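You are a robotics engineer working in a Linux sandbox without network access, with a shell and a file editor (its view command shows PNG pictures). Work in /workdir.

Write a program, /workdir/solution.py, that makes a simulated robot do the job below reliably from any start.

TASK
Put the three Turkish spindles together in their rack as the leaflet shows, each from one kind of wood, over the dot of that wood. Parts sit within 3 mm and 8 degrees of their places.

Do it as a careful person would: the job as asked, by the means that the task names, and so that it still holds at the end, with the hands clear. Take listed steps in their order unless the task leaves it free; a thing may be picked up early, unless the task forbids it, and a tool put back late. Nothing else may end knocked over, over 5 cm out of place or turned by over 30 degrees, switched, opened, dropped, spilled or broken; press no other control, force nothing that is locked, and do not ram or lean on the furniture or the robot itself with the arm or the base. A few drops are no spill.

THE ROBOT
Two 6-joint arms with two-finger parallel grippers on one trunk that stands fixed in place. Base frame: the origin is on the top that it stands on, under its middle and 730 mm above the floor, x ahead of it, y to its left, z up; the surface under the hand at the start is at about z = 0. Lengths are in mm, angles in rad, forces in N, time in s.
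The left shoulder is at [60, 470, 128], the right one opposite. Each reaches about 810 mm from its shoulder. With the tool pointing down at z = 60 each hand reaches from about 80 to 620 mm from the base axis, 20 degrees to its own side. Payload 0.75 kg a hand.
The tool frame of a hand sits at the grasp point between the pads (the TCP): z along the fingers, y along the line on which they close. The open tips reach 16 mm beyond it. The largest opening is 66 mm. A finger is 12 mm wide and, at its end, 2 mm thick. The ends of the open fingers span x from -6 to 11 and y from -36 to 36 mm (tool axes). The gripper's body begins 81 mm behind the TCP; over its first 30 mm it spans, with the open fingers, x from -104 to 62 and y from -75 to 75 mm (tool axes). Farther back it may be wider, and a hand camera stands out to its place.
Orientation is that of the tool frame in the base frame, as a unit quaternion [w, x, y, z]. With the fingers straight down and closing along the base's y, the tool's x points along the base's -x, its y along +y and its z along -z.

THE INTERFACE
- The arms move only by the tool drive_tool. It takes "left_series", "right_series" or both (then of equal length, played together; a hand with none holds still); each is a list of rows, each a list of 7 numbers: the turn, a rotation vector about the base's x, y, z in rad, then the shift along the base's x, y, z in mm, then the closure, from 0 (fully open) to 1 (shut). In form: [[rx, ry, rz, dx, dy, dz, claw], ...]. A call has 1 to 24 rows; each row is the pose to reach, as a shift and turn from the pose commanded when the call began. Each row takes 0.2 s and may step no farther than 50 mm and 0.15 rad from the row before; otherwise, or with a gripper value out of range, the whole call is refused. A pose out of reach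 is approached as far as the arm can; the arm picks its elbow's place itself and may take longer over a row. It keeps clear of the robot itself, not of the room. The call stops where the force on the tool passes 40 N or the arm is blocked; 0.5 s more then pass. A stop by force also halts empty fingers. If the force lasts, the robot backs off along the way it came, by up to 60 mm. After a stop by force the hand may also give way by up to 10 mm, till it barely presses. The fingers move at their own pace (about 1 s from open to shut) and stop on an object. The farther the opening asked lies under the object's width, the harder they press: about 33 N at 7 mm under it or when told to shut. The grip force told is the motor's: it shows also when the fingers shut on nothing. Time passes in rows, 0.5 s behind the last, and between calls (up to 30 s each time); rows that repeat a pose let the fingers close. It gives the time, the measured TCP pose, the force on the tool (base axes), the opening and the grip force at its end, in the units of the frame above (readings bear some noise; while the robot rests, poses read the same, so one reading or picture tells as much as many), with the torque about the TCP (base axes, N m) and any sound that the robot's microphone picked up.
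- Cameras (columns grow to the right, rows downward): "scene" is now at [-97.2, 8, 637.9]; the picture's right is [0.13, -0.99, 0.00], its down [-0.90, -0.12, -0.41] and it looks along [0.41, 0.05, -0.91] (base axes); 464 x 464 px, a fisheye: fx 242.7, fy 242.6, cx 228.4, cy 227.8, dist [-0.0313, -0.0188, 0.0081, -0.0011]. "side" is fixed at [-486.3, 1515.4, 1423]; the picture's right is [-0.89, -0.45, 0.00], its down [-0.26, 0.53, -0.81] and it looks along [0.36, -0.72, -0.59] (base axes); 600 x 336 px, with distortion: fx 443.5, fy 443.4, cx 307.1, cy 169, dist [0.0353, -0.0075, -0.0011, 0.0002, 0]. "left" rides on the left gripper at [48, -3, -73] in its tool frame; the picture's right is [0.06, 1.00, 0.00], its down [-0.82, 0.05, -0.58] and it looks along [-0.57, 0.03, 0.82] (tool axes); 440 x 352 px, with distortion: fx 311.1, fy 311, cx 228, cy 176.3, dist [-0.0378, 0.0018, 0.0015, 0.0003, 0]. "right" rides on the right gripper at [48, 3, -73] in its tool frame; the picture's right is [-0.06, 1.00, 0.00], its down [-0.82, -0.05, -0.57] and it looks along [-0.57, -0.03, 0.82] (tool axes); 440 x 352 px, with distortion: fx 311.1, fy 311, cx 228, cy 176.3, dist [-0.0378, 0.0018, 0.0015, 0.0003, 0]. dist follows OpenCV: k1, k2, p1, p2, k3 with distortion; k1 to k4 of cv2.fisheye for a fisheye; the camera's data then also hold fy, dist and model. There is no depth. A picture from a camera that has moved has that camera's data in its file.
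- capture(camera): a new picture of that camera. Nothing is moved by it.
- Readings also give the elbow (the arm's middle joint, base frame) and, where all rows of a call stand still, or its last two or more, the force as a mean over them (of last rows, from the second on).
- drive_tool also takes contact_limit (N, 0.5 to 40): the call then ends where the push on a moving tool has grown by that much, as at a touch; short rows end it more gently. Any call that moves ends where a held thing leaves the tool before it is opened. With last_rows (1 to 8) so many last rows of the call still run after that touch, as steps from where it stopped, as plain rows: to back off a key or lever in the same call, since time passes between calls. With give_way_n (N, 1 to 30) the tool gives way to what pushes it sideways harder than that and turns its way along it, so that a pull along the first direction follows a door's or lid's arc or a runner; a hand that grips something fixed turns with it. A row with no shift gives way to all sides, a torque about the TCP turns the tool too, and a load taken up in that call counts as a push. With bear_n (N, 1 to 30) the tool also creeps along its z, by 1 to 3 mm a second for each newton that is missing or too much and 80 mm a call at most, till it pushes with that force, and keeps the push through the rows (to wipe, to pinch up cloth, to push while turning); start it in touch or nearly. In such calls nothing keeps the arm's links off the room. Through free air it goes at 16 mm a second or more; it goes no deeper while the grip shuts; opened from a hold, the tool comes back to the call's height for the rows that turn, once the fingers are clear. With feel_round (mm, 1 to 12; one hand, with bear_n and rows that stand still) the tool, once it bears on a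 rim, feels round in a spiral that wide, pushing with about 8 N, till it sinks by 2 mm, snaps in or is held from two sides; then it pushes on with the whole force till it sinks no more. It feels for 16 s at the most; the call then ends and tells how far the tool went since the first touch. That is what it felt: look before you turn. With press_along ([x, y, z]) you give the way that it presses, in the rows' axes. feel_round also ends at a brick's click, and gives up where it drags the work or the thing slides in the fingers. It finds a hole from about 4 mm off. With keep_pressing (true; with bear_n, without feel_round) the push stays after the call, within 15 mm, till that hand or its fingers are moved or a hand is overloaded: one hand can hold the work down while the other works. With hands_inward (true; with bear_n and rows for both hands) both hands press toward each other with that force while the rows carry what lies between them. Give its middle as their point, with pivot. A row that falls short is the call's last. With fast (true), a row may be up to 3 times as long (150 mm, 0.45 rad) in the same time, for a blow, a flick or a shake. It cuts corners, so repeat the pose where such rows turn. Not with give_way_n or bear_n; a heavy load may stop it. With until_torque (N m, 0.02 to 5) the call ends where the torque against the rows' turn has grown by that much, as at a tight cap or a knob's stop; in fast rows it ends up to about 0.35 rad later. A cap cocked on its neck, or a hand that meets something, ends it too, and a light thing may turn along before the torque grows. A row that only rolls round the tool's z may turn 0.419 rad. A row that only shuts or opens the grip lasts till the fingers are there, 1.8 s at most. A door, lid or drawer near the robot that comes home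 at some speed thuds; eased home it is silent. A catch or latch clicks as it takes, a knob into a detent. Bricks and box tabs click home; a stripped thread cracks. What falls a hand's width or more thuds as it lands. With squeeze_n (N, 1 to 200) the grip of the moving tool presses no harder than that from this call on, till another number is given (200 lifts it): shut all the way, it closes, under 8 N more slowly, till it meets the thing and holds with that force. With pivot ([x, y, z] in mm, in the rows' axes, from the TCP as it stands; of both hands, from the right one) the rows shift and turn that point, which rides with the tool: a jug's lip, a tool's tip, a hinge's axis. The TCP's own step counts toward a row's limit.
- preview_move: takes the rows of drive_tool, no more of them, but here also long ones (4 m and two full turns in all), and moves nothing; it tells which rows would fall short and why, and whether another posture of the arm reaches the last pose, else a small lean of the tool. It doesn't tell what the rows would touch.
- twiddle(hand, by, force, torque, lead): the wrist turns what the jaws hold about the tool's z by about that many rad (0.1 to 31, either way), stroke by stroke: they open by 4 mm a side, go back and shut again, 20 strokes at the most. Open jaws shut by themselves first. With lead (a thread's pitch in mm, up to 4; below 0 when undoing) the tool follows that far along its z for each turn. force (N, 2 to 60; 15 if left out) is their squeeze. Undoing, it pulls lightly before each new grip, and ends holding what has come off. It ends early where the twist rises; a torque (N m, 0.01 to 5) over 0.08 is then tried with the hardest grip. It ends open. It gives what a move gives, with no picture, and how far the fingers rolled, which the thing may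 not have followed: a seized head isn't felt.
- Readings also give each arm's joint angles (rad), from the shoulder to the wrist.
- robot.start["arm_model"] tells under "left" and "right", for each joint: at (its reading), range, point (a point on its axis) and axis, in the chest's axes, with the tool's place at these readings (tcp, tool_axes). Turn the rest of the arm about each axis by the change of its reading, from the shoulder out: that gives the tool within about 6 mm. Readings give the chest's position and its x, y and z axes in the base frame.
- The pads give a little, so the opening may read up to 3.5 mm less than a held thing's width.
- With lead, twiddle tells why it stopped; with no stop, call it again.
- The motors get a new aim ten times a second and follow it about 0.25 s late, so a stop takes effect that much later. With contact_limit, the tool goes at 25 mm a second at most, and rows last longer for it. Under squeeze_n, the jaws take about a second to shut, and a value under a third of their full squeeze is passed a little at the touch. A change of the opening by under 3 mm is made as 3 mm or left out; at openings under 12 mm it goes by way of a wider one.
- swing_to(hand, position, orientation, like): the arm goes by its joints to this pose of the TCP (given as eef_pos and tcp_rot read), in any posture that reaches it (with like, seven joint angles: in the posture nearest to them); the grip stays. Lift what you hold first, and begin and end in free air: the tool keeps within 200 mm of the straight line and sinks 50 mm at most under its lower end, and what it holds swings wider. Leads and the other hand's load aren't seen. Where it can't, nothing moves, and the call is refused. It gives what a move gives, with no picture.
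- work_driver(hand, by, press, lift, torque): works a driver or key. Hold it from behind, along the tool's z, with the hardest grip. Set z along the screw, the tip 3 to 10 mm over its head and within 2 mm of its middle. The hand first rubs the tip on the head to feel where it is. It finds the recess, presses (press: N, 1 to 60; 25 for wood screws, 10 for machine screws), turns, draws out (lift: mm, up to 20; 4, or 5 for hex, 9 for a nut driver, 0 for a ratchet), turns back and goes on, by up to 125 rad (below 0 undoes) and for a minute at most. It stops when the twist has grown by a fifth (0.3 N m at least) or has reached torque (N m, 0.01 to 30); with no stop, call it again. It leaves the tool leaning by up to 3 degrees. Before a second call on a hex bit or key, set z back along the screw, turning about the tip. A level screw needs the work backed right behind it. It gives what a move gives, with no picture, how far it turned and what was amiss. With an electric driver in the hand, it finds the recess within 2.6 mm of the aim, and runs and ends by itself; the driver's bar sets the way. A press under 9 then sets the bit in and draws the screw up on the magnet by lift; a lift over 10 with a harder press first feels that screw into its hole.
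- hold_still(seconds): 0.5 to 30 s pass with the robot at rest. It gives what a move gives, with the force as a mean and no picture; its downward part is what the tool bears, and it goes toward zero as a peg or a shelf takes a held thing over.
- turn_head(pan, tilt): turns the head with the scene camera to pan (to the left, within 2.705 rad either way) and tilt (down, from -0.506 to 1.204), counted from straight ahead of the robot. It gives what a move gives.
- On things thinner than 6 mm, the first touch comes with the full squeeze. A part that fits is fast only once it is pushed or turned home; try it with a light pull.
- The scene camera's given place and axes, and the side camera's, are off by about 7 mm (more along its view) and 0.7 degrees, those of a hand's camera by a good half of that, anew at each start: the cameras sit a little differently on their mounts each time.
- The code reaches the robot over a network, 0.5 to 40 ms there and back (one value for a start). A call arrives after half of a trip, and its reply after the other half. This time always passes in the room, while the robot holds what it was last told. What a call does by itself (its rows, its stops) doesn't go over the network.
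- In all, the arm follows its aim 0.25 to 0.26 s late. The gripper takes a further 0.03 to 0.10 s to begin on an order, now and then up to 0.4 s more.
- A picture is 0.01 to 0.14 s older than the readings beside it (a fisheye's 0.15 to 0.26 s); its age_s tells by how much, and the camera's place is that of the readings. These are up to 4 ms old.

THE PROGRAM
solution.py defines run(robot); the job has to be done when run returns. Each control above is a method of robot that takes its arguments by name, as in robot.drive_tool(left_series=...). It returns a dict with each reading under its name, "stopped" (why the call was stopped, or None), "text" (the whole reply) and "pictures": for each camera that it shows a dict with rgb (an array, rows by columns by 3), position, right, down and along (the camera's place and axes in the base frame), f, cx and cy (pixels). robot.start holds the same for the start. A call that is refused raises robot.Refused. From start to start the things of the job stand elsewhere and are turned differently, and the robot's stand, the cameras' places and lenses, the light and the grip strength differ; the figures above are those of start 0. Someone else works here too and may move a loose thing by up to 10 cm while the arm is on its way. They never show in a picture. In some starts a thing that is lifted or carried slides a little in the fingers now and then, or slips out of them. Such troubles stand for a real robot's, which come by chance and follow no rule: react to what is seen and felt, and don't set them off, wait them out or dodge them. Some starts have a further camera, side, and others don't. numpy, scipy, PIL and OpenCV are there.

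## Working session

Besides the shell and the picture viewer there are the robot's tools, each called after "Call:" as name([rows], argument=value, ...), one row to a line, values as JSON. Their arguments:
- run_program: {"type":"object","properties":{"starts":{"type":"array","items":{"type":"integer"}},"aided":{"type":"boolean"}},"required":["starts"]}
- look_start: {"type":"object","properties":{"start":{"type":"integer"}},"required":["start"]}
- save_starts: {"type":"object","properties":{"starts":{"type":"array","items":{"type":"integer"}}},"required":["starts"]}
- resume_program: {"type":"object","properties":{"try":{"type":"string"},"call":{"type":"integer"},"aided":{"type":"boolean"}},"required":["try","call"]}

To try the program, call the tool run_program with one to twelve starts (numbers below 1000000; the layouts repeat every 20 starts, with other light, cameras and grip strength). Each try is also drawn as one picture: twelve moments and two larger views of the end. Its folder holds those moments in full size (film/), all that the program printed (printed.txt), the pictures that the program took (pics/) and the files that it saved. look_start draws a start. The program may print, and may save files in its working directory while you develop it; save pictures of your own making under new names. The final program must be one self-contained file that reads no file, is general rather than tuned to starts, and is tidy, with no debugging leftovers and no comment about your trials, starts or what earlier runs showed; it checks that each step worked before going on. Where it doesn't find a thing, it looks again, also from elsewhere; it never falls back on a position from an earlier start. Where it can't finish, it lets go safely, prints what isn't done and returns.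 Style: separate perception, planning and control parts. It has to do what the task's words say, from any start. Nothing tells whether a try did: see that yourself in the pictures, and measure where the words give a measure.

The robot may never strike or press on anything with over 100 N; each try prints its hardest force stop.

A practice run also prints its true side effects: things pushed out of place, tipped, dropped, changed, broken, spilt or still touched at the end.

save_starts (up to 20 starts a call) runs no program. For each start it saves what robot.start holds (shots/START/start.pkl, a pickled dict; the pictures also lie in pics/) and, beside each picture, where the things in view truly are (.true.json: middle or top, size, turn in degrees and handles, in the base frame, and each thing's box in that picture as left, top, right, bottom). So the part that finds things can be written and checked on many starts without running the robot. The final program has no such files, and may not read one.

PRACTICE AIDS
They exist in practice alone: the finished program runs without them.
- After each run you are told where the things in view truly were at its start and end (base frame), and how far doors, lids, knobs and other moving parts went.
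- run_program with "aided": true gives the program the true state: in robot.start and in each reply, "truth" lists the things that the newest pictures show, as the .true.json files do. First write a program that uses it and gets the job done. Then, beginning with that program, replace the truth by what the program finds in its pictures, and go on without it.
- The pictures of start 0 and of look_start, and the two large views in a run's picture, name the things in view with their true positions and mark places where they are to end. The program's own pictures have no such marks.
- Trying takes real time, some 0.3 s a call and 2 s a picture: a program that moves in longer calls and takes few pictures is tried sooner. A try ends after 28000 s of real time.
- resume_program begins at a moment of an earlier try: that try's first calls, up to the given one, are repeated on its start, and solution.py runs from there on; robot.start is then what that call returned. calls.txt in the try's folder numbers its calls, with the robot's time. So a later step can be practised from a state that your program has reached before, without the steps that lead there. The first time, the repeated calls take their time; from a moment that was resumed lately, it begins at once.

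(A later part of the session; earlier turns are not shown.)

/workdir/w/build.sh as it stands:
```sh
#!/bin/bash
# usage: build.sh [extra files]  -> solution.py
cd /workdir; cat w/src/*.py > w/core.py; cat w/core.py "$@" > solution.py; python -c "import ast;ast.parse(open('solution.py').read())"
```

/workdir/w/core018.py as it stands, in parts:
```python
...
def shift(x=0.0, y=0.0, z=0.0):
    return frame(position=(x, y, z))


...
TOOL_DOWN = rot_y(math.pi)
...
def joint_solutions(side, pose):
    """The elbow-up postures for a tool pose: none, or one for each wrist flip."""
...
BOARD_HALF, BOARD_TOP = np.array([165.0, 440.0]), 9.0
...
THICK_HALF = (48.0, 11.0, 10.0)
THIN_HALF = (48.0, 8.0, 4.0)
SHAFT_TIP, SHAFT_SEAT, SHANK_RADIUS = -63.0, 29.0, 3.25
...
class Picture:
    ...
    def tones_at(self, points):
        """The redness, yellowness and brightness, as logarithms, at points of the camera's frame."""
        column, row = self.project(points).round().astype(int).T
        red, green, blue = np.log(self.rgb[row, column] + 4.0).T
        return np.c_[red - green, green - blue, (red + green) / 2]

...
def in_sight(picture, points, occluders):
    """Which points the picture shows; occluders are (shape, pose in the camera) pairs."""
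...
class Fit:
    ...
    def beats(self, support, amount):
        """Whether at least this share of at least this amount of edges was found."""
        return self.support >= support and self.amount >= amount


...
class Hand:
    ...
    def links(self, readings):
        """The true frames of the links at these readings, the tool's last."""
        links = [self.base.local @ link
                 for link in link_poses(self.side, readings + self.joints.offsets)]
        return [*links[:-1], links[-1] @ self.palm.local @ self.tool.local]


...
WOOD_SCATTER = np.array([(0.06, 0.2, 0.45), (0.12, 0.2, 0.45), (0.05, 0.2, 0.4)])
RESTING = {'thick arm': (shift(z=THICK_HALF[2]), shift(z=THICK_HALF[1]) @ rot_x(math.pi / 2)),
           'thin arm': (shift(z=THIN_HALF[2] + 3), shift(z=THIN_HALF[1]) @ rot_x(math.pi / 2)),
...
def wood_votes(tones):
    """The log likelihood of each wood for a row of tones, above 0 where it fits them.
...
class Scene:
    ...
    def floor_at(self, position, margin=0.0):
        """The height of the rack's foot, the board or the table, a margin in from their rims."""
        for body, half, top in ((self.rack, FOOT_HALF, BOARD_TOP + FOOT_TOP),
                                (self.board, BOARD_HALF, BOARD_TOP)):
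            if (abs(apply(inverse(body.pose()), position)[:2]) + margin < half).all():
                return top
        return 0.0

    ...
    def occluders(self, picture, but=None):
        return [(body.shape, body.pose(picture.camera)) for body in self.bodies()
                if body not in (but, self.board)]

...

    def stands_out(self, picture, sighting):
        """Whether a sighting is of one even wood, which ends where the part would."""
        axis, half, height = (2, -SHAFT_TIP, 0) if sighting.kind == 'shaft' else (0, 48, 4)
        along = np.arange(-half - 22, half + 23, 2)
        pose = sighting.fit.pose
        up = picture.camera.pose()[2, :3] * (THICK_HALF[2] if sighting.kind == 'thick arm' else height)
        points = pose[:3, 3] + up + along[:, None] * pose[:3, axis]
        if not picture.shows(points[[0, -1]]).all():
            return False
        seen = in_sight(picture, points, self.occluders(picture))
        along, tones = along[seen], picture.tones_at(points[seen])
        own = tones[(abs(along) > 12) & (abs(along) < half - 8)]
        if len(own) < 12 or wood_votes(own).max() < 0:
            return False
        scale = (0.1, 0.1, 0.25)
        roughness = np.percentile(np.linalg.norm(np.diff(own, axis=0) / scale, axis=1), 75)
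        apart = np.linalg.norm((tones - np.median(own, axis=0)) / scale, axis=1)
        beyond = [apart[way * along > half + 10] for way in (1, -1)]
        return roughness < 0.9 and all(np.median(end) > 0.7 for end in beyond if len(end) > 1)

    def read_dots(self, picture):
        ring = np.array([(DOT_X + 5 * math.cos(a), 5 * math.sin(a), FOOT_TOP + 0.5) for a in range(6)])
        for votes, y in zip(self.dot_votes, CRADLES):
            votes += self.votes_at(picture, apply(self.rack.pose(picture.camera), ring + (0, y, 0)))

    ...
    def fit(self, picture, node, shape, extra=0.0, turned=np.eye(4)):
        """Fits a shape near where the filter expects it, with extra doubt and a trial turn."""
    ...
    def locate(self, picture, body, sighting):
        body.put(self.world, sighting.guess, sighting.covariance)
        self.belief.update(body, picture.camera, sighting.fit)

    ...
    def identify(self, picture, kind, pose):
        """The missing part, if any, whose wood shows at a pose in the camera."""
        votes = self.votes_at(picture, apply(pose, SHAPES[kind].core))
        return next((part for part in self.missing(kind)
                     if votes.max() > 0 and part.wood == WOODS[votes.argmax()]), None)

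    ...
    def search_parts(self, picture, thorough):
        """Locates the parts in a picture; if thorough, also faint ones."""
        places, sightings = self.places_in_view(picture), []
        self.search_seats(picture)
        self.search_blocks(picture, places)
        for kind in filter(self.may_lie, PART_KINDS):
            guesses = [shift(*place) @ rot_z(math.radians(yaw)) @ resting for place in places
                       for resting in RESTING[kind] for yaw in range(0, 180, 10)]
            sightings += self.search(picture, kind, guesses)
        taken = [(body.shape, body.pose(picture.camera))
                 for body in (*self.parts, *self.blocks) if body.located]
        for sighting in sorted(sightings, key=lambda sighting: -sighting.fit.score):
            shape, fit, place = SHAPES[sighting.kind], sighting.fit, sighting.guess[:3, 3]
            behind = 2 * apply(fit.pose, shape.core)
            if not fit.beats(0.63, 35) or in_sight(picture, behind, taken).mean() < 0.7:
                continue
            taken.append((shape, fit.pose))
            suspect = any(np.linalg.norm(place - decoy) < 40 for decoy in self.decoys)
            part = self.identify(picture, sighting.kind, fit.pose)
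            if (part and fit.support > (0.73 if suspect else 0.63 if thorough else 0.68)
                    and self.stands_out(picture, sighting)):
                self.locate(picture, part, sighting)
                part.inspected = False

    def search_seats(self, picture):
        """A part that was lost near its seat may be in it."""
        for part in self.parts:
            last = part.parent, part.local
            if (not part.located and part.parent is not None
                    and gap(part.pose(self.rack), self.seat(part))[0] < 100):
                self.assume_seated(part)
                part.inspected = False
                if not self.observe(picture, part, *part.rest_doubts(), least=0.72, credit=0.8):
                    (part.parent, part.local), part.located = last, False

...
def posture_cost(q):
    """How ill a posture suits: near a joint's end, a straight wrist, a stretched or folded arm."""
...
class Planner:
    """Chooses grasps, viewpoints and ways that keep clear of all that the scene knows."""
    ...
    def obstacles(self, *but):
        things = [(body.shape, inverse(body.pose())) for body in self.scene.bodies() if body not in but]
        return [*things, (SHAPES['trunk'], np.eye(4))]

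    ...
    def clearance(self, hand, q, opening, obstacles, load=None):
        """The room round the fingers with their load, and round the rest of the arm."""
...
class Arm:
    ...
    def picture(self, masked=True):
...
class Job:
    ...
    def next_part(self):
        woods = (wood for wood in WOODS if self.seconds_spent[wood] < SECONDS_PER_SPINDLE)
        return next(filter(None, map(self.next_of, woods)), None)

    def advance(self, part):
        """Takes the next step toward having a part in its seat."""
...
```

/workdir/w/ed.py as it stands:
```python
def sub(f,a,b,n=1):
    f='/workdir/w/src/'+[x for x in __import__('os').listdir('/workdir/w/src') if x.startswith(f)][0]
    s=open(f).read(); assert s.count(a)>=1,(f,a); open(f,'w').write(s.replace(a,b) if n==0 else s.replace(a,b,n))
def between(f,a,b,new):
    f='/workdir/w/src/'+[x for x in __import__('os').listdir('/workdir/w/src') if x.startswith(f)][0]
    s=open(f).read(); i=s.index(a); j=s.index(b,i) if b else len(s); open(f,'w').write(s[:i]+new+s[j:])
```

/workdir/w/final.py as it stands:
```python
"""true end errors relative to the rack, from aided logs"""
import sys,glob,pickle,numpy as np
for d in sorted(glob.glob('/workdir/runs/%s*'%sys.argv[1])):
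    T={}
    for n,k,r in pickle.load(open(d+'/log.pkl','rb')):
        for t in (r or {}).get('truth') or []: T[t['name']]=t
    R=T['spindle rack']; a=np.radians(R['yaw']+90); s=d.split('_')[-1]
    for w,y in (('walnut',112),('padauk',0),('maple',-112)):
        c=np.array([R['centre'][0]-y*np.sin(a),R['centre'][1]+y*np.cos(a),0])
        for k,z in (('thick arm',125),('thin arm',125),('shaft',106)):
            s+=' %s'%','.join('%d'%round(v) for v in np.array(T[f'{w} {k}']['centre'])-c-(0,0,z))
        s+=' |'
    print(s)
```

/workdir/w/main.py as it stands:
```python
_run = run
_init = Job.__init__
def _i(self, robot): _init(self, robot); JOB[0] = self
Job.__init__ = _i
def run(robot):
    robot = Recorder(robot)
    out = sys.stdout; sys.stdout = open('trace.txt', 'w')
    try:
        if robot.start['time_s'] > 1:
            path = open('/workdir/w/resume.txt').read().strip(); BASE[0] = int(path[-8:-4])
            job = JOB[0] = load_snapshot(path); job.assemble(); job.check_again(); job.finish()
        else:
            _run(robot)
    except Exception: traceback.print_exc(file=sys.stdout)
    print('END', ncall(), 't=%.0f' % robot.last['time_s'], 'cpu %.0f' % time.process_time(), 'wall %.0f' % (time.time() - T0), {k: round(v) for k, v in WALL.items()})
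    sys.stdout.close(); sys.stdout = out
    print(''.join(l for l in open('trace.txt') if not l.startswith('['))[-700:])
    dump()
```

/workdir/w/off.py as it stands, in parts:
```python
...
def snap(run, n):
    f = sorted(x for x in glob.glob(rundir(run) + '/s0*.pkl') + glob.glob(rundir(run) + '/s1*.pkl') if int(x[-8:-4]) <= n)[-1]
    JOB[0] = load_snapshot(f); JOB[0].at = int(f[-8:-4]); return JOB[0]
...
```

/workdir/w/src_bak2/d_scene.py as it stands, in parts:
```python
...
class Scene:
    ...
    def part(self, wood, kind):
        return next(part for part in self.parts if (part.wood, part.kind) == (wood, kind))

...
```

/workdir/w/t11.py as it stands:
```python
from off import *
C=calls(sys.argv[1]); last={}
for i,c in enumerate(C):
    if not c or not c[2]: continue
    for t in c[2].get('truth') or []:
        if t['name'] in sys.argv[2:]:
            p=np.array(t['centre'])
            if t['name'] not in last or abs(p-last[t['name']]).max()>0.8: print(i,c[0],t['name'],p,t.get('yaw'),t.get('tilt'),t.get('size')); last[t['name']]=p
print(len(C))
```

```bash
cd /workdir/w; cp -r src src_bak6; cat > e1.py <<'EOF'
import sys; sys.path.insert(0,'/workdir/w')
from ed import *
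between('d','    def stands_out(','    def read_dots(','''    def contrast(self, picture, sighting):
        """How plainly a sighting of one even wood ends where the part would; 0 if it does not."""
        axis, half = (2, -SHAFT_TIP) if sighting.kind == 'shaft' else (0, THICK_HALF[0])
        height = {'thick arm': THICK_HALF[2], 'thin arm': THIN_HALF[2], 'shaft': 0}[sighting.kind]
        along, pose = np.arange(-half - 22, half + 23, 2), sighting.fit.pose
        up = picture.camera.pose()[2, :3]
        points = pose[:3, 3] + up * height + along[:, None] * pose[:3, axis]
        seen = in_sight(picture, points, self.occluders(picture))
        along, tones = along[seen], picture.tones_at(points[seen])
        own = tones[(abs(along) > 12) & (abs(along) < half - 8)]
        if len(own) < 12 or wood_votes(own).max() < 0:
            return 0.0
        roughness = np.percentile(np.linalg.norm(np.diff(own, axis=0) / TONE_SCALE, axis=1), 75)
        apart = np.linalg.norm((tones - np.median(own, axis=0)) / TONE_SCALE, axis=1)
        beyond = [apart[way * along > half + 10] for way in (1, -1)]
        ends = [np.median(end) for end in beyond if len(end) > 1]
        least = min(ends, default=0.0)
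        return least if roughness < 0.9 and least > (FAINT if len(ends) == 2 else PLAIN) else 0.0

''')
sub('d',"RESTING = {","TONE_SCALE = np.array([0.1, 0.1, 0.25])\nFAINT, PLAIN = 0.7, 2.7\nRESTING = {")
between('d','            suspect = any(','    def search_seats(','''            part, contrast = self.identify(picture, sighting.kind, fit.pose), self.contrast(picture, sighting)
            suspect = any(np.linalg.norm(place - decoy) < 40 for decoy in self.decoys)
            plain = (fit.beats(0.68, 45) and contrast > PLAIN
                     and self.floor_at(place, -15) <= BOARD_TOP)
            if part and contrast and (plain or thorough) and (fit.support > 0.73 or not suspect):
                self.locate(picture, part, sighting)
                part.inspected = False

''')
EOF
cat ed.py; python e1.py; ./build.sh w/dev.py w/main.py; grep -n "no free way" ../runs/018_start1{31,39,40}*/trace.txt | head -20
```

```text
def sub(f,a,b,n=1):
    f='/workdir/w/src/'+[x for x in __import__('os').listdir('/workdir/w/src') if x.startswith(f)][0]
    s=open(f).read(); assert s.count(a)>=1,(f,a); open(f,'w').write(s.replace(a,b) if n==0 else s.replace(a,b,n))
def between(f,a,b,new):
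    f='/workdir/w/src/'+[x for x in __import__('os').listdir('/workdir/w/src') if x.startswith(f)][0]
    s=open(f).read(); i=s.index(a); j=s.index(b,i) if b else len(s); open(f,'w').write(s[:i]+new+s[j:])
../runs/018_start131/trace.txt:403:Note: the left hand has no free way.
../runs/018_start131/trace.txt:405:Note: the left hand has no free way.
../runs/018_start131/trace.txt:407:Note: the left hand has no free way.
../runs/018_start131/trace.txt:409:Note: the left hand has no free way.
../runs/018_start131/trace.txt:411:Note: the left hand has no free way.
../runs/018_start131/trace.txt:413:Note: the left hand has no free way.
../runs/018_start131/trace.txt:415:Note: the left hand has no free way.
../runs/018_start131/trace.txt:417:Note: the left hand has no free way.
../runs/018_start131/trace.txt:419:Note: the left hand has no free way.
../runs/018_start131/trace.txt:421:Note: the left hand has no free way.
../runs/018_start131/trace.txt:423:Note: the left hand has no free way.
../runs/018_start131/trace.txt:425:Note: the left hand has no free way.
../runs/018_start131/trace.txt:427:Note: the left hand has no free way.
../runs/018_start131/trace.txt:429:Note: the left hand has no free way.
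../runs/018_start131/trace.txt:431:Note: the left hand has no free way.
../runs/018_start131/trace.txt:433:Note: the left hand has no free way.
../runs/018_start131/trace.txt:435:Note: the left hand has no free way.
../runs/018_start131/trace.txt:437:Note: the left hand has no free way.
../runs/018_start131/trace.txt:439:Note: the left hand has no free way.
../runs/018_start131/trace.txt:441:Note: the left hand has no free way.
```

```bash
cd /workdir/w; sed -n 375,408p ../runs/018_start131/trace.txt | cut -c1-150; echo ...; awk 'NR>408' ../runs/018_start131/trace.txt | grep -v "  obs" | uniq -c -f1 | awk '{print}' | cut -c1-150 | grep -v "no free way" | head -60;  grep -c "no free way" ../runs/018_start*/trace.txt
```

```text
[451] FORCED DROP padauk shaft [ 405. -332.  174.]
[453]    grip 23.0 23.5
[455]    grip 0 0.0
Note: forced drop.
[457]    grip 29.0 29.0
Note: the padauk shaft slipped from the fingers.
[457] SEARCH t=656 cpu=118
[460]    grip 66.0 66.0
[461]   obs padauk shaft FAILED n 21
[463]   obs padauk shaft FAILED n 21
[465]   obs rack sup 0.77 n 197 step 0.9 err [ 4.9 -3.8 -0.4] tilt 0/0
[467]   obs rack sup 0.77 n 86 step 0.5 err [ 4.9 -3.8 -0.4] tilt 0/0
[467]   obs padauk shaft FAILED n 17
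[469]   obs rack sup 0.81 n 87 step 0.9 err [ 4.9 -3.8 -0.4] tilt 0/0
[469]   obs padauk shaft FAILED n 26
[472]   obs rack sup 0.75 n 79 step 0.4 err [ 4.9 -3.8 -0.4] tilt 0/0
[474]   obs rack sup 0.76 n 557 step 0.8 err [ 4.9 -3.8 -0.4] tilt 0/0
[477]   obs rack sup 0.83 n 88 step 1.7 err [ 4.9 -3.8 -0.4] tilt 0/0
[484]   obs rack sup 0.86 n 17 step 0.4 err [ 4.9 -3.8 -0.4] tilt 0/0
[495]   obs rack sup 0.77 n 406 step 1.7 err [ 4.9 -3.8 -0.4] tilt 0/0
[498]   obs rack sup 0.82 n 77 step 1.4 err [ 5.8 -2.  -0.4] tilt 0/0
[510]   obs rack sup 0.81 n 249 step 2.0 err [ 5.5 -2.7 -0.4] tilt 0/0
[518]   obs rack sup 0.73 n 519 step 2.3 err [ 5.  -2.6 -0.4] tilt 0/0
[520]   obs rack sup 0.76 n 100 step 2.5 err [ 5.2 -2.6 -0.4] tilt 0/0
[522]   obs rack sup 0.81 n 195 step 1.7 err [ 5.1 -2.7 -0.4] tilt 0/0
[529]   obs rack sup 0.79 n 212 step 1.4 err [ 5.  -2.6 -0.4] tilt 0/0
[531]   obs rack sup 0.82 n 101 step 1.1 err [ 5.  -2.7 -0.4] tilt 0/0
[535]   obs rack sup 0.82 n 25 step 1.0 err [ 5.  -2.7 -0.4] tilt 0/0
Note: the left hand has no free way.
[544] SEARCH t=816 cpu=188
Note: the left hand has no free way.
[544] SEARCH t=816 cpu=188
Note: the left hand has no free way.
[544] SEARCH t=816 cpu=188
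...
      1 [544] SEARCH t=816 cpu=188
      1 [544] SEARCH t=816 cpu=189
      1 [544] SEARCH t=816 cpu=189
      1 [544] SEARCH t=816 cpu=189
      1 [544] SEARCH t=816 cpu=189
      1 [544] SEARCH t=816 cpu=189
      1 [544] SEARCH t=816 cpu=189
      1 [544] SEARCH t=816 cpu=189
      1 [544] SEARCH t=816 cpu=189
      1 [544] SEARCH t=816 cpu=189
      1 [544] SEARCH t=816 cpu=190
      1 [544] SEARCH t=816 cpu=190
      1 [544] SEARCH t=816 cpu=190
      1 [544] SEARCH t=816 cpu=190
      1 [544] SEARCH t=816 cpu=190
      1 [544] SEARCH t=816 cpu=190
      1 [544] SEARCH t=816 cpu=190
      1 [544] SEARCH t=816 cpu=190
      1 [544] SEARCH t=816 cpu=190
      1 [544] SEARCH t=816 cpu=190
      1 [544] SEARCH t=816 cpu=191
      1 [544] SEARCH t=816 cpu=191
      1 [544] SEARCH t=816 cpu=191
      1 [544] SEARCH t=816 cpu=191
      1 [544] SEARCH t=816 cpu=191
      1 [544] SEARCH t=816 cpu=191
      1 [544] SEARCH t=816 cpu=191
      1 [544] SEARCH t=816 cpu=191
      1 [544] SEARCH t=816 cpu=191
      1 [544] SEARCH t=816 cpu=192
      1 [544] SEARCH t=816 cpu=192
      1 [544] SEARCH t=816 cpu=192
      1 [544] SEARCH t=816 cpu=192
      1 [544] SEARCH t=816 cpu=192
      1 [544] SEARCH t=816 cpu=192
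      1 [544] SEARCH t=816 cpu=192
      1 [544] SEARCH t=816 cpu=192
      1 [544] SEARCH t=816 cpu=192
      1 [544] SEARCH t=816 cpu=193
      1 [544] SEARCH t=816 cpu=193
      1 [544] SEARCH t=816 cpu=193
      1 [544] SEARCH t=816 cpu=193
      1 [544] SEARCH t=816 cpu=193
      1 [544] SEARCH t=816 cpu=193
      1 [544] SEARCH t=816 cpu=193
      1 [544] SEARCH t=816 cpu=193
      1 [544] SEARCH t=816 cpu=193
      1 [544] SEARCH t=816 cpu=193
      1 [544] SEARCH t=816 cpu=194
      1 [544] INSPECT maple thick arm t=816 cpu=194
      1 [549] PICK maple thick arm t=831 cpu=196
      1 [549] PLAN maple thick arm left direct cost 1.98 [ 0.15  0.21  2.1   0.53  0.41 -0.93]
      1 [551]    grip 36.0 36.0
      1 [553]    settled 1.24
      1 [557]    settled 0.68
      1 [561]    settled 0.59
      1 [564]    grip 0 21.5
      1 [566]    push2 miss [0.7 1.3 1.1] [ 4. -2.  6.] F [1.1, -1.1, -10.2]
      1 [567] PUT_IN left t=856 cpu=198
      1 [568] STOPPED stopped (left hand): the held thing left the tool; the commanded pose is now the measured one
../runs/018_start130/trace.txt:0
../runs/018_start131/trace.txt:59
../runs/018_start132/trace.txt:0
../runs/018_start133/trace.txt:0
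../runs/018_start134/trace.txt:0
../runs/018_start135/trace.txt:0
../runs/018_start136/trace.txt:0
../runs/018_start137/trace.txt:0
../runs/018_start138/trace.txt:0
../runs/018_start139/trace.txt:6
../runs/018_start140/trace.txt:18
../runs/018_start141/trace.txt:0
```

```bash
cd /workdir/w; cat > t15.py <<'EOF'
from off import *
job=snap('018_start131',544); pl=job.planner; sc=job.scene
for s,a in job.arms.items():
    print(s,a.q,a.pose()[:3,3],pl.clearance(a.hand,a.q,a.hand.opening,pl.obstacles()))
class R:
    class Refused(Exception): pass
job.robot=R
_r=Planner.route
def route(self,hand,goal,load=None):
    print('route',hand.side,'to',goal,hand.links(goal)[-1][:3,3],self.clearance(hand,goal,66,self.obstacles()))
    for q in np.linspace(hand.joints.readings,goal,12): print('   ',q,hand.links(q)[-1][:3,3].round(0),np.round(self.clearance(hand,q,66,self.obstacles())),posture_cost(q))
    return _r(self,hand,goal,load)
Planner.route=route
p=job.next_part(); print(p, p.pose()[:3,3])
try: job.advance(p)
except Trouble as e: print(e)
EOF
python t15.py; python t11.py 018_start131 'padauk shaft' | tail -12
```

```text
left [ 2.51 -0.83  2.22 -0.26  2.05 -0.72] [ 43.7  402.16 244.95] (np.float64(38.642594341549554), np.float64(42.99754315906364))
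right [ 0.15 -0.49  1.79 -0.    1.84  0.15] [ 260.49 -440.78  300.55] (np.float64(108.01650270766085), np.float64(102.24242642396871))
maple thick arm [493.92 366.47  15.35]
route left to [ 0.32  0.31  1.54 -0.03  1.3   1.35] [479.99 331.61 114.68] (np.float64(49.113819240220394), np.float64(47.4814804722166))
    [ 2.51 -0.83  2.22 -0.26  2.05 -0.72] [ 44. 402. 245.] [39. 43.] 0.7549280049883876
    [ 2.31 -0.72  2.16 -0.24  1.98 -0.53] [ 33. 376. 248.] [40. 23.] 0.6081456165466741
    [ 2.11 -0.62  2.09 -0.22  1.91 -0.35] [ 32. 343. 248.] [38. 41.] 0.4613632281049601
    [ 1.92 -0.52  2.03 -0.2   1.84 -0.16] [ 42. 306. 246.] [54. 58.] 0.3145808396632466
    [ 1.72 -0.42  1.97 -0.18  1.77  0.03] [ 67. 270. 240.] [96. 84.] 0.1710202729825435
    [ 1.52 -0.31  1.91 -0.16  1.71  0.22] [104. 237. 231.] [117.  82.] 0.043125386776789246
    [ 1.32 -0.21  1.85 -0.14  1.64  0.41] [155. 213. 219.] [110.  99.] 0.03417397309981712
    [ 1.12 -0.11  1.79 -0.12  1.57  0.6 ] [215. 202. 204.] [122. 117.] 0.04151324266573007
    [ 0.92 -0.    1.73 -0.09  1.5   0.79] [283. 207. 186.] [ 28. 117.] 0.04885251223164302
    [ 0.72  0.1   1.67 -0.07  1.44  0.98] [353. 229. 165.] [ 22. 138.] 0.056191781797555955
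    [ 0.52  0.2   1.6  -0.05  1.37  1.17] [420. 271. 141.] [67. 77.] 0.06353105136346891
    [ 0.32  0.31  1.54 -0.03  1.3   1.35] [480. 332. 115.] [49. 47.] 0.07087032092938186
1111 drive_tool padauk shaft [316.  20. 179.] -52.0 0 [15.0, 15.0, 126.0]
1112 drive_tool padauk shaft [315.  20. 169.] -52.0 0 [15.0, 15.0, 126.0]
1113 drive_tool padauk shaft [316.  20. 163.] -52.0 0 [15.0, 15.0, 126.0]
1114 drive_tool padauk shaft [316.  20. 152.] -52.0 0 [15.0, 15.0, 126.0]
1115 drive_tool padauk shaft [315.  20. 141.] -52.0 1 [15.0, 15.0, 126.0]
1116 drive_tool padauk shaft [315.  20. 127.] -52.0 1 [15.0, 15.0, 126.0]
1117 drive_tool padauk shaft [315.  20. 119.] -52.0 1 [15.0, 15.0, 126.0]
1118 drive_tool padauk shaft [315.  20. 112.] -52.0 1 [15.0, 15.0, 126.0]
1119 drive_tool padauk shaft [315.  20. 107.] -52.0 1 [15.0, 15.0, 126.0]
1121 drive_tool padauk shaft [315.  19. 106.] -52.0 1 [15.0, 15.0, 126.0]
1122 drive_tool padauk shaft [315.  20. 106.] -52.0 0 [15.0, 15.0, 126.0]
1241Traceback (most recent call last):
  File "<string>", line 1689, in _swing_leg
AttributeError: 'NoneType' object has no attribute 'swing_to'

During handling of the above exception, another exception occurred:

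Traceback (most recent call last):
  File "/workdir/w/t15.py", line 15, in <module>
    try: job.advance(p)
         ~~~~~~~~~~~^^^
  File "<string>", line 2129, in advance
  File "<string>", line 1936, in inspect
  File "<string>", line 1810, in view
  File "<string>", line 1790, in travel
  File "<string>", line 1681, in swing
  File "<string>", line 1678, in swing
  File "<string>", line 1692, in _swing_leg
AttributeError: 'NoneType' object has no attribute 'Refused'
```

```bash
cd /workdir/w; cat > t15.py <<'EOF'
from off import *
job=snap('018_start131',544); pl=job.planner; sc=job.scene
hand=job.arms['left'].hand
goal=joint_solutions('left',shift(260,440,300)@TOOL_DOWN)[0]
for q in np.linspace(hand.joints.readings,goal,12): print('   ',q,hand.links(q)[-1][:3,3].round(0),np.round(pl.clearance(hand,q,66,pl.obstacles())),posture_cost(q))
print(pl.route(hand,goal))
EOF
python t15.py; python t11.py 018_start131 'padauk shaft' | awk '$1>440 && $1<1000' | uniq -f4 | head -20; grep -n "padauk shaft" ../runs/018_start131/trace.txt | grep -v "obs" | tail -22 | cut -c1-140
```

```text
    [ 2.51 -0.83  2.22 -0.26  2.05 -0.72] [ 44. 402. 245.] [39. 43.] 0.7549280049883876
    [ 2.3  -0.8   2.18 -0.24  2.03 -0.64] [ 47. 392. 250.] [ 43. -39.] 0.7104378557467596
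    [ 2.08 -0.77  2.14 -0.22  2.01 -0.56] [ 55. 381. 256.] [ 48. -98.] 0.6659477065051324
    [ 1.87 -0.73  2.1  -0.19  1.99 -0.49] [ 67. 369. 261.] [  53. -122.] 0.6214575572635043
    [ 1.65 -0.7   2.06 -0.17  1.97 -0.41] [ 83. 359. 266.] [  58. -114.] 0.5769674080218767
    [ 1.44 -0.67  2.02 -0.14  1.95 -0.33] [104. 351. 272.] [ 63. -78.] 0.532477258780249
    [ 1.22 -0.64  1.99 -0.12  1.93 -0.25] [129. 348. 277.] [ 68. -17.] 0.48798710953862096
    [ 1.01 -0.61  1.95 -0.1   1.91 -0.17] [157. 351. 282.] [74. 46.] 0.4434969602969933
    [ 0.79 -0.58  1.91 -0.07  1.89 -0.09] [186. 360. 287.] [79. 68.] 0.3990068110553656
    [ 0.58 -0.55  1.87 -0.05  1.87 -0.01] [216. 377. 292.] [85. 92.] 0.35451666181373803
    [ 0.36 -0.52  1.83 -0.02  1.85  0.07] [243. 402. 297.] [ 90. 116.] 0.31698667261089825
    [ 0.15 -0.49  1.79 -0.    1.84  0.15] [267. 434. 302.] [114. 137.] 0.28042535809143204
449 drive_tool padauk shaft [ 404. -325.  145.] -90.0 1 [15.0, 15.0, 126.0]
451 swing_to padauk shaft [ 402. -327.  173.] -90.0 5 [15.0, 15.0, 126.0]
453 drive_tool padauk shaft [ 397. -333.   96.] -105.0 14 [15.0, 15.0, 126.0]
967 drive_tool padauk shaft [ 396. -332.   96.] -104.0 14 [15.0, 15.0, 126.0]
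970 drive_tool padauk shaft [ 397. -333.   96.] -104.0 14 [15.0, 15.0, 126.0]
356:[426] INSPECT padauk shaft t=615 cpu=114
361:[430] PICK padauk shaft t=620 cpu=115
362:[430] PLAN padauk shaft right direct cost 0.39 [ 0.96  0.16  2.28 -1.42  1.22 -0.73]
375:[451] FORCED DROP padauk shaft [ 405. -332.  174.]
380:Note: the padauk shaft slipped from the fingers.
677:[892] INSPECT padauk shaft t=1512 cpu=521
683:Note: the padauk shaft is not where it was.
803:[1048] INSPECT padauk shaft t=1750 cpu=570
822:[1065] INSPECT padauk shaft t=1769 cpu=573
826:[1071] PICK padauk shaft t=1778 cpu=574
827:[1071] PLAN padauk shaft right direct cost 0.37 [ 0.98  0.09  2.3  -1.36  1.3  -0.48]
871:[1120]   home padauk shaft True beside 0.5 short 1.4
874:[1123] INSPECT padauk shaft t=1854 cpu=578
880:[1135]   misfit padauk shaft 0.22Traceback (most recent call last):
  File "/workdir/w/t15.py", line 6, in <module>
    print(pl.route(hand,goal))
          ~~~~~~~~^^^^^^^^^^^
  File "<string>", line 1584, in route
off.Trouble: the left hand has no free way
```

```bash
cd /workdir/w; tail -32 ../runs/018_start131/trace.txt | cut -c1-140; echo; tail -42 ../runs/018_start140/trace.txt | grep -v "obs rack" | cut -c1-140
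```

```text
[1214]   obs maple shaft sup 0.77 n 45 step 1.7 err [ 5.  -5.8  2.4] tilt 0/0
[1214]   obs rack sup 0.74 n 241 step 2.0 err [ 4.8 -5.4 -0.5] tilt 0/0
[1214]   obs maple thick arm sup 0.80 n 62 step 1.0 err [ 4.  -5.2 -0.4] tilt 0/0
[1214]   obs maple thin arm sup 0.65 n 38 step 0.2 err [ 4.  -5.7 -0.4] tilt 0/0
[1216]    settled 0.38
[1217]    push miss [-0.1 -0.8 -1.2] [-6.  3.  2.] F [2.6, 1.6, 5.7]
[1218]    push miss [-0.4  1.   0.8] [ 3.  5. -1.] F [2.7, 2.0, 4.6]
[1219]    push miss [-0.5  0.1 -0.8] [-0.  4. -0.] F [2.6, -1.5, 6.2]
[1220]    push miss [-0.3  0.  -1.2] [-3.  5. -0.] F [2.7, 0.6, 6.7]
[1221]    push miss [-0.2  0.1 -1.1] [-3.  5.  0.] F [2.7, -0.6, 5.9]
[1222]    push miss [-0.2 -0.2 -1. ] [-2.  5.  1.] F [3.0, -1.0, 4.9]
[1223]    push miss [ 0.1 -0.2 -0.2] [-1.  3.  6.] F [-0.3, -1.4, 4.9]
[1224]    push miss [-0.1  0.1 -0.8] [2. 4. 2.] F [2.0, 0.7, 5.6]
[1225]    push miss [-0.4  0.   0.2] [ 4. -0.  4.] F [-2.3, -1.2, 4.8]
[1226]    push miss [-0.1 -0.1 -0.8] [2. 2. 3.] F [2.4, 0.8, 5.0]
[1227]    push miss [-0.5 -0.1 -1.1] [2. 2. 4.] F [2.1, -0.7, 5.9]
[1228]    push miss [-0.5  0.  -2.1] [-0.  1.  5.] F [2.0, -0.8, 7.0]
[1229]   obs maple shaft sup 0.85 n 16 step 0.7 err [ 4.5 -5.4  2. ] tilt 0/1
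[1229]   obs rack sup 0.73 n 186 step 1.6 err [ 4.9 -5.4 -0.5] tilt 0/0
[1229]   obs maple thick arm sup 0.79 n 52 step 2.0 err [ 3.9 -5.2 -0.3] tilt 0/0
[1229]   obs maple thin arm sup 0.76 n 31 step 0.6 err [ 5.  -5.8 -0.4] tilt 0/0
[1229]   home maple shaft True beside 0.5 short 1.5
[1231]    grip 29.0 29.5
[1232]    push2 miss [-1.2  0.3  0.6] [-1. -5.  3.] F [-0.9, 1.2, -8.8]
[1232] INSPECT maple shaft t=2006 cpu=591
[1236]    grip 66.0 66.0
[1237]   obs rack sup 0.70 n 396 step 1.2 err [ 4.9 -5.4 -0.5] tilt 0/0
[1237]   obs maple shaft sup 0.81 n 20 step 1.0 err [ 4.9 -5.4  0.3] tilt 0/0
[1239]   obs rack sup 0.77 n 286 step 1.4 err [ 4.8 -5.3 -0.5] tilt 0/0
[1239]   obs maple shaft sup 0.78 n 25 step 1.1 err [ 5.1 -5.1  0.2] tilt 0/0
[1239]   misfit maple shaft 0.59
END 1240 t=2016 cpu 593 wall 3051 {'swing_to': 740, 'turn_head': 1, 'capture': 174, 'drive_tool': 752}

[1913]   obs maple thick arm sup 0.82 n 50 step 1.5 err [ 3.6  0.7 -0.5] tilt 0/180
[1913]   obs maple thin arm sup 0.80 n 47 step 0.2 err [ 3.7  1.  -0.4] tilt 0/0
[1915]    settled 1.34
[1916]   obs maple shaft sup 0.72 n 52 step 0.9 err [3.1 0.7 1.5] tilt 0/1
[1916]   obs maple thick arm sup 0.74 n 49 step 1.4 err [ 3.6  0.7 -0.5] tilt 0/180
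[1916]   obs maple thin arm sup 0.81 n 51 step 0.5 err [ 3.7  1.  -0.4] tilt 0/0
[1919]    settled 0.59
[1920]   obs maple shaft sup 0.74 n 52 step 0.7 err [2.4 0.2 1.2] tilt 0/1
[1920]   obs maple thick arm sup 0.74 n 48 step 0.7 err [ 3.6  0.8 -0.5] tilt 0/180
[1920]   obs maple thin arm sup 0.80 n 52 step 0.6 err [ 3.7  1.  -0.4] tilt 0/0
[1922]    settled 0.50
[1923]    push miss [ 0.   0.4 -0.5] [2. 3. 0.] F [-0.8, 1.9, 6.2]
[1924]    push miss [-0.5  0.3 -0.2] [3. 3. 3.] F [-0.6, 2.1, 5.3]
[1925]    push miss [ 0.4 -0.6 -0.5] [4. 2. 1.] F [0.1, 2.0, 5.9]
[1926]    push miss [-0.  -0.1 -0.8] [ 1.  1. -1.] F [-1.7, 2.5, 5.7]
[1927]    push miss [ 0.1  0.2 -1.8] [-3.  2.  3.] F [0.4, 2.7, 6.5]
[1928]    push miss [ 0.1  0.9 -0.7] [ 0. -2.  3.] F [-2.3, 2.9, 6.0]
[1929]    push miss [ 0.7 -0.5 -1.1] [ 0. -1.  2.] F [0.2, 2.0, 5.8]
[1930]    push miss [ 0.2 -0.1 -0.7] [ 2. -1.  3.] F [-2.5, 2.7, 6.4]
[1931]    push miss [ 0.2 -0.6 -0.9] [ 1. -3.  5.] F [-1.4, 2.8, 6.4]
[1932]    push miss [ 0.  -0.3 -1.2] [ 2. -1.  0.] F [-2.1, 2.7, 6.8]
[1933]    push miss [ 0.2 -0.7  0.1] [ 1. -0. -1.] F [-1.1, 3.9, 5.2]
[1934]    push miss [ 0.3 -0.3 -2. ] [-4.  3. -9.] F [-2.9, 4.1, 7.3]
[1935]   obs maple shaft sup 0.78 n 18 step 0.6 err [3.4 0.5 1.6] tilt 0/2
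[1935]   obs maple thick arm sup 0.63 n 33 step 3.1 err [ 2.7  0.9 -0.5] tilt 0/178
[1935]   obs maple thin arm sup 0.75 n 58 step 3.0 err [ 3.5  1.  -0.5] tilt 0/2
[1935]   home maple shaft True beside 0.1 short 1.7
[1937]    grip 29.0 28.5
[1938]    push2 miss [ 0.6 -0.4  1.3] [  3. -11.   1.] F [2.9, 0.5, -9.8]
[1938] INSPECT maple shaft t=3402 cpu=1111
[1943]    grip 66.0 65.9
[1944]   obs maple shaft sup 0.79 n 20 step 1.3 err [ 3.6 -0.   0.4] tilt 0/0
[1946]   obs maple shaft sup 0.68 n 28 step 0.6 err [3.7 0.2 0.4] tilt 0/0
[1946]   misfit maple shaft 0.76
Not done: the padauk spindle, from its shaft on.
END 1947 t=3413 cpu 1112 wall 4413 {'swing_to': 1723, 'turn_head': 1, 'capture': 258, 'drive_tool': 581}
```

```bash
cd /workdir/w; grep -n "padauk shaft\|SEARCH\|Note" ../runs/018_start140/trace.txt | grep -v "no free way" | uniq -f1 | awk -F'[][]' '{print}' | sed -n '8,200p' | cut -c1-130 | grep -v "obs padauk shaft sup 0.[789]" | head -70; echo; grep -n "padauk shaft" ../runs/018_start131/trace.txt | tail -8 | cut -c1-130; cat ../runs/018_start131/printed.txt | tail -3
```

```text
316:[380] SEARCH t=530 cpu=83
421:[499] INSPECT padauk shaft t=697 cpu=101
425:[503] PICK padauk shaft t=702 cpu=102
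426:[503] PLAN padauk shaft right direct cost 0.38 [ 0.92  0.16  2.27 -1.39  1.25 -0.73]
444:[527] FORCED DROP padauk shaft [317.  20. 216.]
447:Note: forced drop.
449:Note: the padauk shaft slipped from the fingers.
451:[534] SEARCH t=743 cpu=106
474:[618] SEARCH t=902 cpu=163
496:[699] SEARCH t=1060 cpu=222
518:[780] SEARCH t=1220 cpu=283
567:Note: forced drop.
569:Note: the maple thick arm slipped from the fingers.
570:[892] SEARCH t=1422 cpu=349
641:Note: the maple thin arm is not where it was.
642:[1036] SEARCH t=1670 cpu=422
656:[1074] SEARCH t=1760 cpu=476
670:[1113] SEARCH t=1856 cpu=529
684:[1152] SEARCH t=1947 cpu=580
699:[1191] SEARCH t=2038 cpu=629
713:[1230] SEARCH t=2128 cpu=678
727:[1269] SEARCH t=2221 cpu=730
740:Note: the maple thin arm is not where it was.
761:[1325] SEARCH t=2338 cpu=787
788:[1414] SEARCH t=2510 cpu=853
810:[1496] SEARCH t=2658 cpu=903
832:[1581] SEARCH t=2810 cpu=955
854:[1667] SEARCH t=2957 cpu=999
876:[1750] SEARCH t=3112 cpu=1052

845:[1097]   obs padauk shaft sup 0.81 n 49 step 1.3 err [ 6.2 -5.3  1.6] tilt 0/0
850:[1102]   obs padauk shaft sup 0.80 n 49 step 0.5 err [ 5.8 -5.2  1. ] tilt 0/0
867:[1120]   obs padauk shaft sup 0.85 n 18 step 1.0 err [ 5.7 -4.9  1.1] tilt 0/1
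871:[1120]   home padauk shaft True beside 0.5 short 1.4
874:[1123] INSPECT padauk shaft t=1854 cpu=578
876:[1130]   obs padauk shaft sup 0.70 n 19 step 0.2 err [ 5.4 -5.4  0.1] tilt 0/0
879:[1135]   obs padauk shaft sup 0.74 n 19 step 0.7 err [ 5.4 -5.4  0.1] tilt 0/0
880:[1135]   misfit padauk shaft 0.22
Note: the maple shaft slipped from the fingers.
END 1240 t=2016 cpu 593 wall 3051 {'swing_to': 740, 'turn_head': 1, 'capture': 174, 'drive_tool': 752}
```

```bash
cd /workdir/w; sed -n 436,462p ../runs/018_start140/trace.txt | cut -c1-130; python t11.py 018_start140 'padauk shaft' | awk '$1>515' | uniq -f4 | head; python final.py 018 | tail -14; grep -c "Not done" ../runs/018_start*/trace.txt | grep -v ":0"
```

```text
[521]    push2 miss [-0.   0.6  2. ] [ 1. -0.  3.] F [1.0, -0.9, -10.2]
[522]   obs padauk shaft sup 0.84 n 52 step 0.9 err [4.  0.7 0.3] tilt 1/1
[522] PUT_IN right t=728 cpu=105
[526]   obs padauk shaft sup 0.83 n 52 step 0.5 err [ 3.4  0.2 -0. ] tilt 0/0
[526]   obs rack sup 0.73 n 88 step 0.7 err [ 2.9  0.5 -0.6] tilt 0/0
[526]   obs padauk thick arm sup 0.83 n 49 step 1.6 err [ 3.   0.8 -0.4] tilt 0/0
[526]   obs padauk thin arm sup 0.84 n 53 step 1.5 err [ 3.  -0.1 -0.1] tilt 0/0
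[527]    push miss [-0.2  0.3  2. ] [6. 1. 2.] F [-1.0, 2.3, 6.0]
[527] FORCED DROP padauk shaft [317.  20. 216.]
[529]    grip 23.0 23.6
[531]    grip 0 0.0
Note: forced drop.
[533]    grip 29.0 29.1
Note: the padauk shaft slipped from the fingers.
[534]    push miss [-0.  -0.   2.5] [ 4. -6.  2.] F [-0.2, 0.1, -9.4]
[534] SEARCH t=743 cpu=106
[537]   obs rack sup 0.72 n 479 step 1.4 err [ 3.   0.4 -0.6] tilt 0/0
[541]    grip 66.0 65.9
[542]   obs rack sup 0.70 n 486 step 0.5 err [ 3.   0.4 -0.6] tilt 0/0
[545]   obs rack sup 0.76 n 473 step 1.8 err [ 2.9  0.3 -0.6] tilt 0/0
[548]   obs rack sup 0.71 n 460 step 0.9 err [ 2.9  0.4 -0.6] tilt 0/0
[551]   obs rack sup 0.72 n 438 step 1.5 err [ 2.9  0.4 -0.6] tilt 0/0
[553]   obs rack sup 0.78 n 276 step 1.7 err [ 2.9  0.4 -0.6] tilt 0/0
[556]   obs rack sup 0.82 n 72 step 2.1 err [ 2.9  0.4 -0.6] tilt 0/0
[559]   obs rack sup 0.78 n 400 step 1.5 err [ 2.9  0.4 -0.6] tilt 0/0
[562]   obs rack sup 0.77 n 241 step 0.8 err [ 2.9  0.4 -0.6] tilt 0/0
[565]   obs rack sup 0.78 n 52 step 0.9 err [ 2.9  0.5 -0.6] tilt 0/0
521 drive_tool padauk shaft [ 404. -325.  145.] -90.0 1 [15.0, 15.0, 126.0]
523 swing_to padauk shaft [ 393. -340.  237.] -89.0 16 [15.0, 15.0, 126.0]
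524 swing_to padauk shaft [304. -34. 377.] -39.0 17 [15.0, 15.0, 126.0]
525 swing_to padauk shaft [313.  21. 228.] -40.0 0 [15.0, 15.0, 126.0]
527 drive_tool padauk shaft [315.  20. 216.] -40.0 0 [15.0, 15.0, 126.0]
529 drive_tool padauk shaft [315.  21. 106.] -48.0 0 [15.0, 15.0, 126.0]
1948
start130 0,0,0 0,0,0 0,0,0 | 0,0,0 0,0,0 1,1,0 | 1,0,0 1,0,0 1,0,0 |
start131 0,-1,0 0,-1,0 0,-1,0 | 0,0,0 0,0,0 0,0,0 | 0,0,0 -1,1,0 -1,0,0 |
start132 0,0,0 0,0,0 0,-1,0 | 0,0,0 0,0,0 0,1,0 | 0,-1,0 0,-1,0 1,-1,0 |
start133 0,0,0 0,0,0 0,1,0 | 0,0,0 0,-1,0 0,0,0 | 0,0,0 0,0,0 0,0,0 |
start134 0,-1,0 0,0,0 -1,-1,0 | 0,-1,0 0,0,0 0,-1,0 | 0,-1,0 0,0,0 1,-1,0 |
start135 0,0,0 0,0,0 1,0,0 | 0,0,0 0,0,0 1,0,0 | 0,0,0 1,0,0 1,-1,0 |
start136 0,0,0 0,0,0 0,1,0 | -1,0,0 -1,0,0 0,-1,0 | 0,1,0 0,1,0 0,1,0 |
start137 0,0,0 0,0,0 0,0,0 | 0,0,0 0,0,0 0,0,0 | 0,0,0 0,0,0 0,1,0 |
start138 0,1,0 0,1,0 1,1,0 | 1,0,0 0,0,0 1,0,0 | 1,0,0 1,0,0 1,0,0 |
start139 16,9,12 -40,-442,-106 91,-396,-34 | 0,0,0 0,0,0 0,1,0 | 0,0,0 -1,0,0 0,0,0 |
start140 0,0,0 0,0,0 0,0,0 | 0,1,0 0,1,0 0,1,0 | 0,0,0 1,0,0 0,1,0 |
start141 0,0,0 -1,0,0 -1,0,0 | -1,0,0 -1,0,0 -1,0,0 | -1,1,0 0,1,0 -1,1,0 |
../runs/018_start139/trace.txt:2
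../runs/018_start140/trace.txt:1
```

```bash
cd /workdir/w; grep -n "maple shaft\|Note\|Not done" ../runs/018_start139/trace.txt | grep -v "no free way" | tail -32 | cut -c1-130; python t11.py 018_start139 'maple shaft' | uniq -f4 | tail -5; grep -n "Note" ../runs/018_start134/trace.txt; grep -n "Note" ../runs/018_start141/trace.txt | uniq -f1 | head -20
```

```text
1159:[2027]   obs maple shaft FAILED n 18
1194:Note: a part is not to be seen.
1225:[2152]   obs maple shaft FAILED n 15
1288:Note: a part is not to be seen.
1311:Note: the left arm was stopped: stopped in row 6 (left hand): the held thing left the tool; the commanded pose is now the mea
1313:Note: the padauk thin arm slipped from the fingers.
1318:[2291]   obs maple shaft FAILED n 16
1330:[2308]   obs maple shaft FAILED n 24
1347:[2356]   obs maple shaft FAILED n 16
1400:[2484]   obs maple shaft FAILED n 19
1410:Note: a part is not to be seen.
1543:[2681]   obs maple shaft FAILED n 23
1560:[2744]   obs maple shaft FAILED n 18
1562:[2746]   obs maple shaft FAILED n 18
1584:[2829]   obs maple shaft FAILED n 16
1585:[2829]   obs maple shaft FAILED n 18
1602:[2900] located maple shaft [ 376. -415.    1.] up [ 1.   -0.   -0.01] sup 0.69 n 52 err [  60.7 -322.6 -105.2] tilt 1/0
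1603:[2900] INSPECT maple shaft t=5802 cpu=2631
1604:[2902]   obs maple shaft sup 0.61 n 74 step 2.1 err [  80.4 -323.3 -102.6] tilt 3/0
1605:[2904]   obs maple shaft FAILED n 81
1606:[2906]   obs maple shaft FAILED n 74
1607:Note: the maple shaft is not where it was.
1613:[2918]   obs maple shaft FAILED n 18
1618:[2936]   obs maple shaft FAILED n 23
1630:[2977]   obs maple shaft FAILED n 13
1632:[2981]   obs maple shaft FAILED n 19
1634:[2983]   obs maple shaft FAILED n 13
1636:[2985]   obs maple shaft FAILED n 26
1639:[2995]   obs maple shaft FAILED n 18
1645:[3018]   obs maple shaft FAILED n 18
1657:Not done: the walnut spindle, from its thick arm on.
1658:Not done: the maple spindle, from its shaft on.
1319 drive_tool maple shaft [316. -92. 207.] -120.0 0 [15.0, 15.0, 126.0]
1320 drive_tool maple shaft [315. -92. 206.] -120.0 0 [15.0, 15.0, 126.0]
1321 drive_tool maple shaft [315. -93. 206.] -120.0 1 [15.0, 15.0, 126.0]
1323 drive_tool maple shaft [315. -92. 106.] -139.0 0 [15.0, 15.0, 126.0]
3060
190:Note: the walnut thin arm has been moved.
197:Note: the walnut thin arm is not where it was.
211:Note: the left arm was stopped: out of reach.
316:Note: the walnut shaft does not go in.
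407:Note: forced drop.
409:Note: the padauk thick arm slipped from the fingers.
427:Note: the padauk thin arm has been moved.
435:Note: the padauk thin arm is not where it was.
515:Note: forced drop.
517:Note: the padauk thin arm slipped from the fingers.
772:Note: forced drop.
774:Note: the maple shaft slipped from the fingers.
109:Note: forced drop.
111:Note: the walnut thin arm slipped from the fingers.
122:Note: no hand can take the walnut thin arm where it lies.
143:Note: the walnut thin arm may not be where it seems to be.
153:Note: no hand can take the walnut thin arm where it lies.
174:Note: the walnut thin arm may not be where it seems to be.
184:Note: no hand can take the walnut thin arm where it lies.
205:Note: the walnut thin arm may not be where it seems to be.
215:Note: no hand can take the walnut thin arm where it lies.
236:Note: the walnut thin arm may not be where it seems to be.
246:Note: no hand can take the walnut thin arm where it lies.
267:Note: the walnut thin arm may not be where it seems to be.
277:Note: no hand can take the walnut thin arm where it lies.
298:Note: the walnut thin arm may not be where it seems to be.
308:Note: no hand can take the walnut thin arm where it lies.
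329:Note: the walnut thin arm may not be where it seems to be.
339:Note: no hand can take the walnut thin arm where it lies.
360:Note: the walnut thin arm may not be where it seems to be.
370:Note: no hand can take the walnut thin arm where it lies.
417:Note: forced drop.
```

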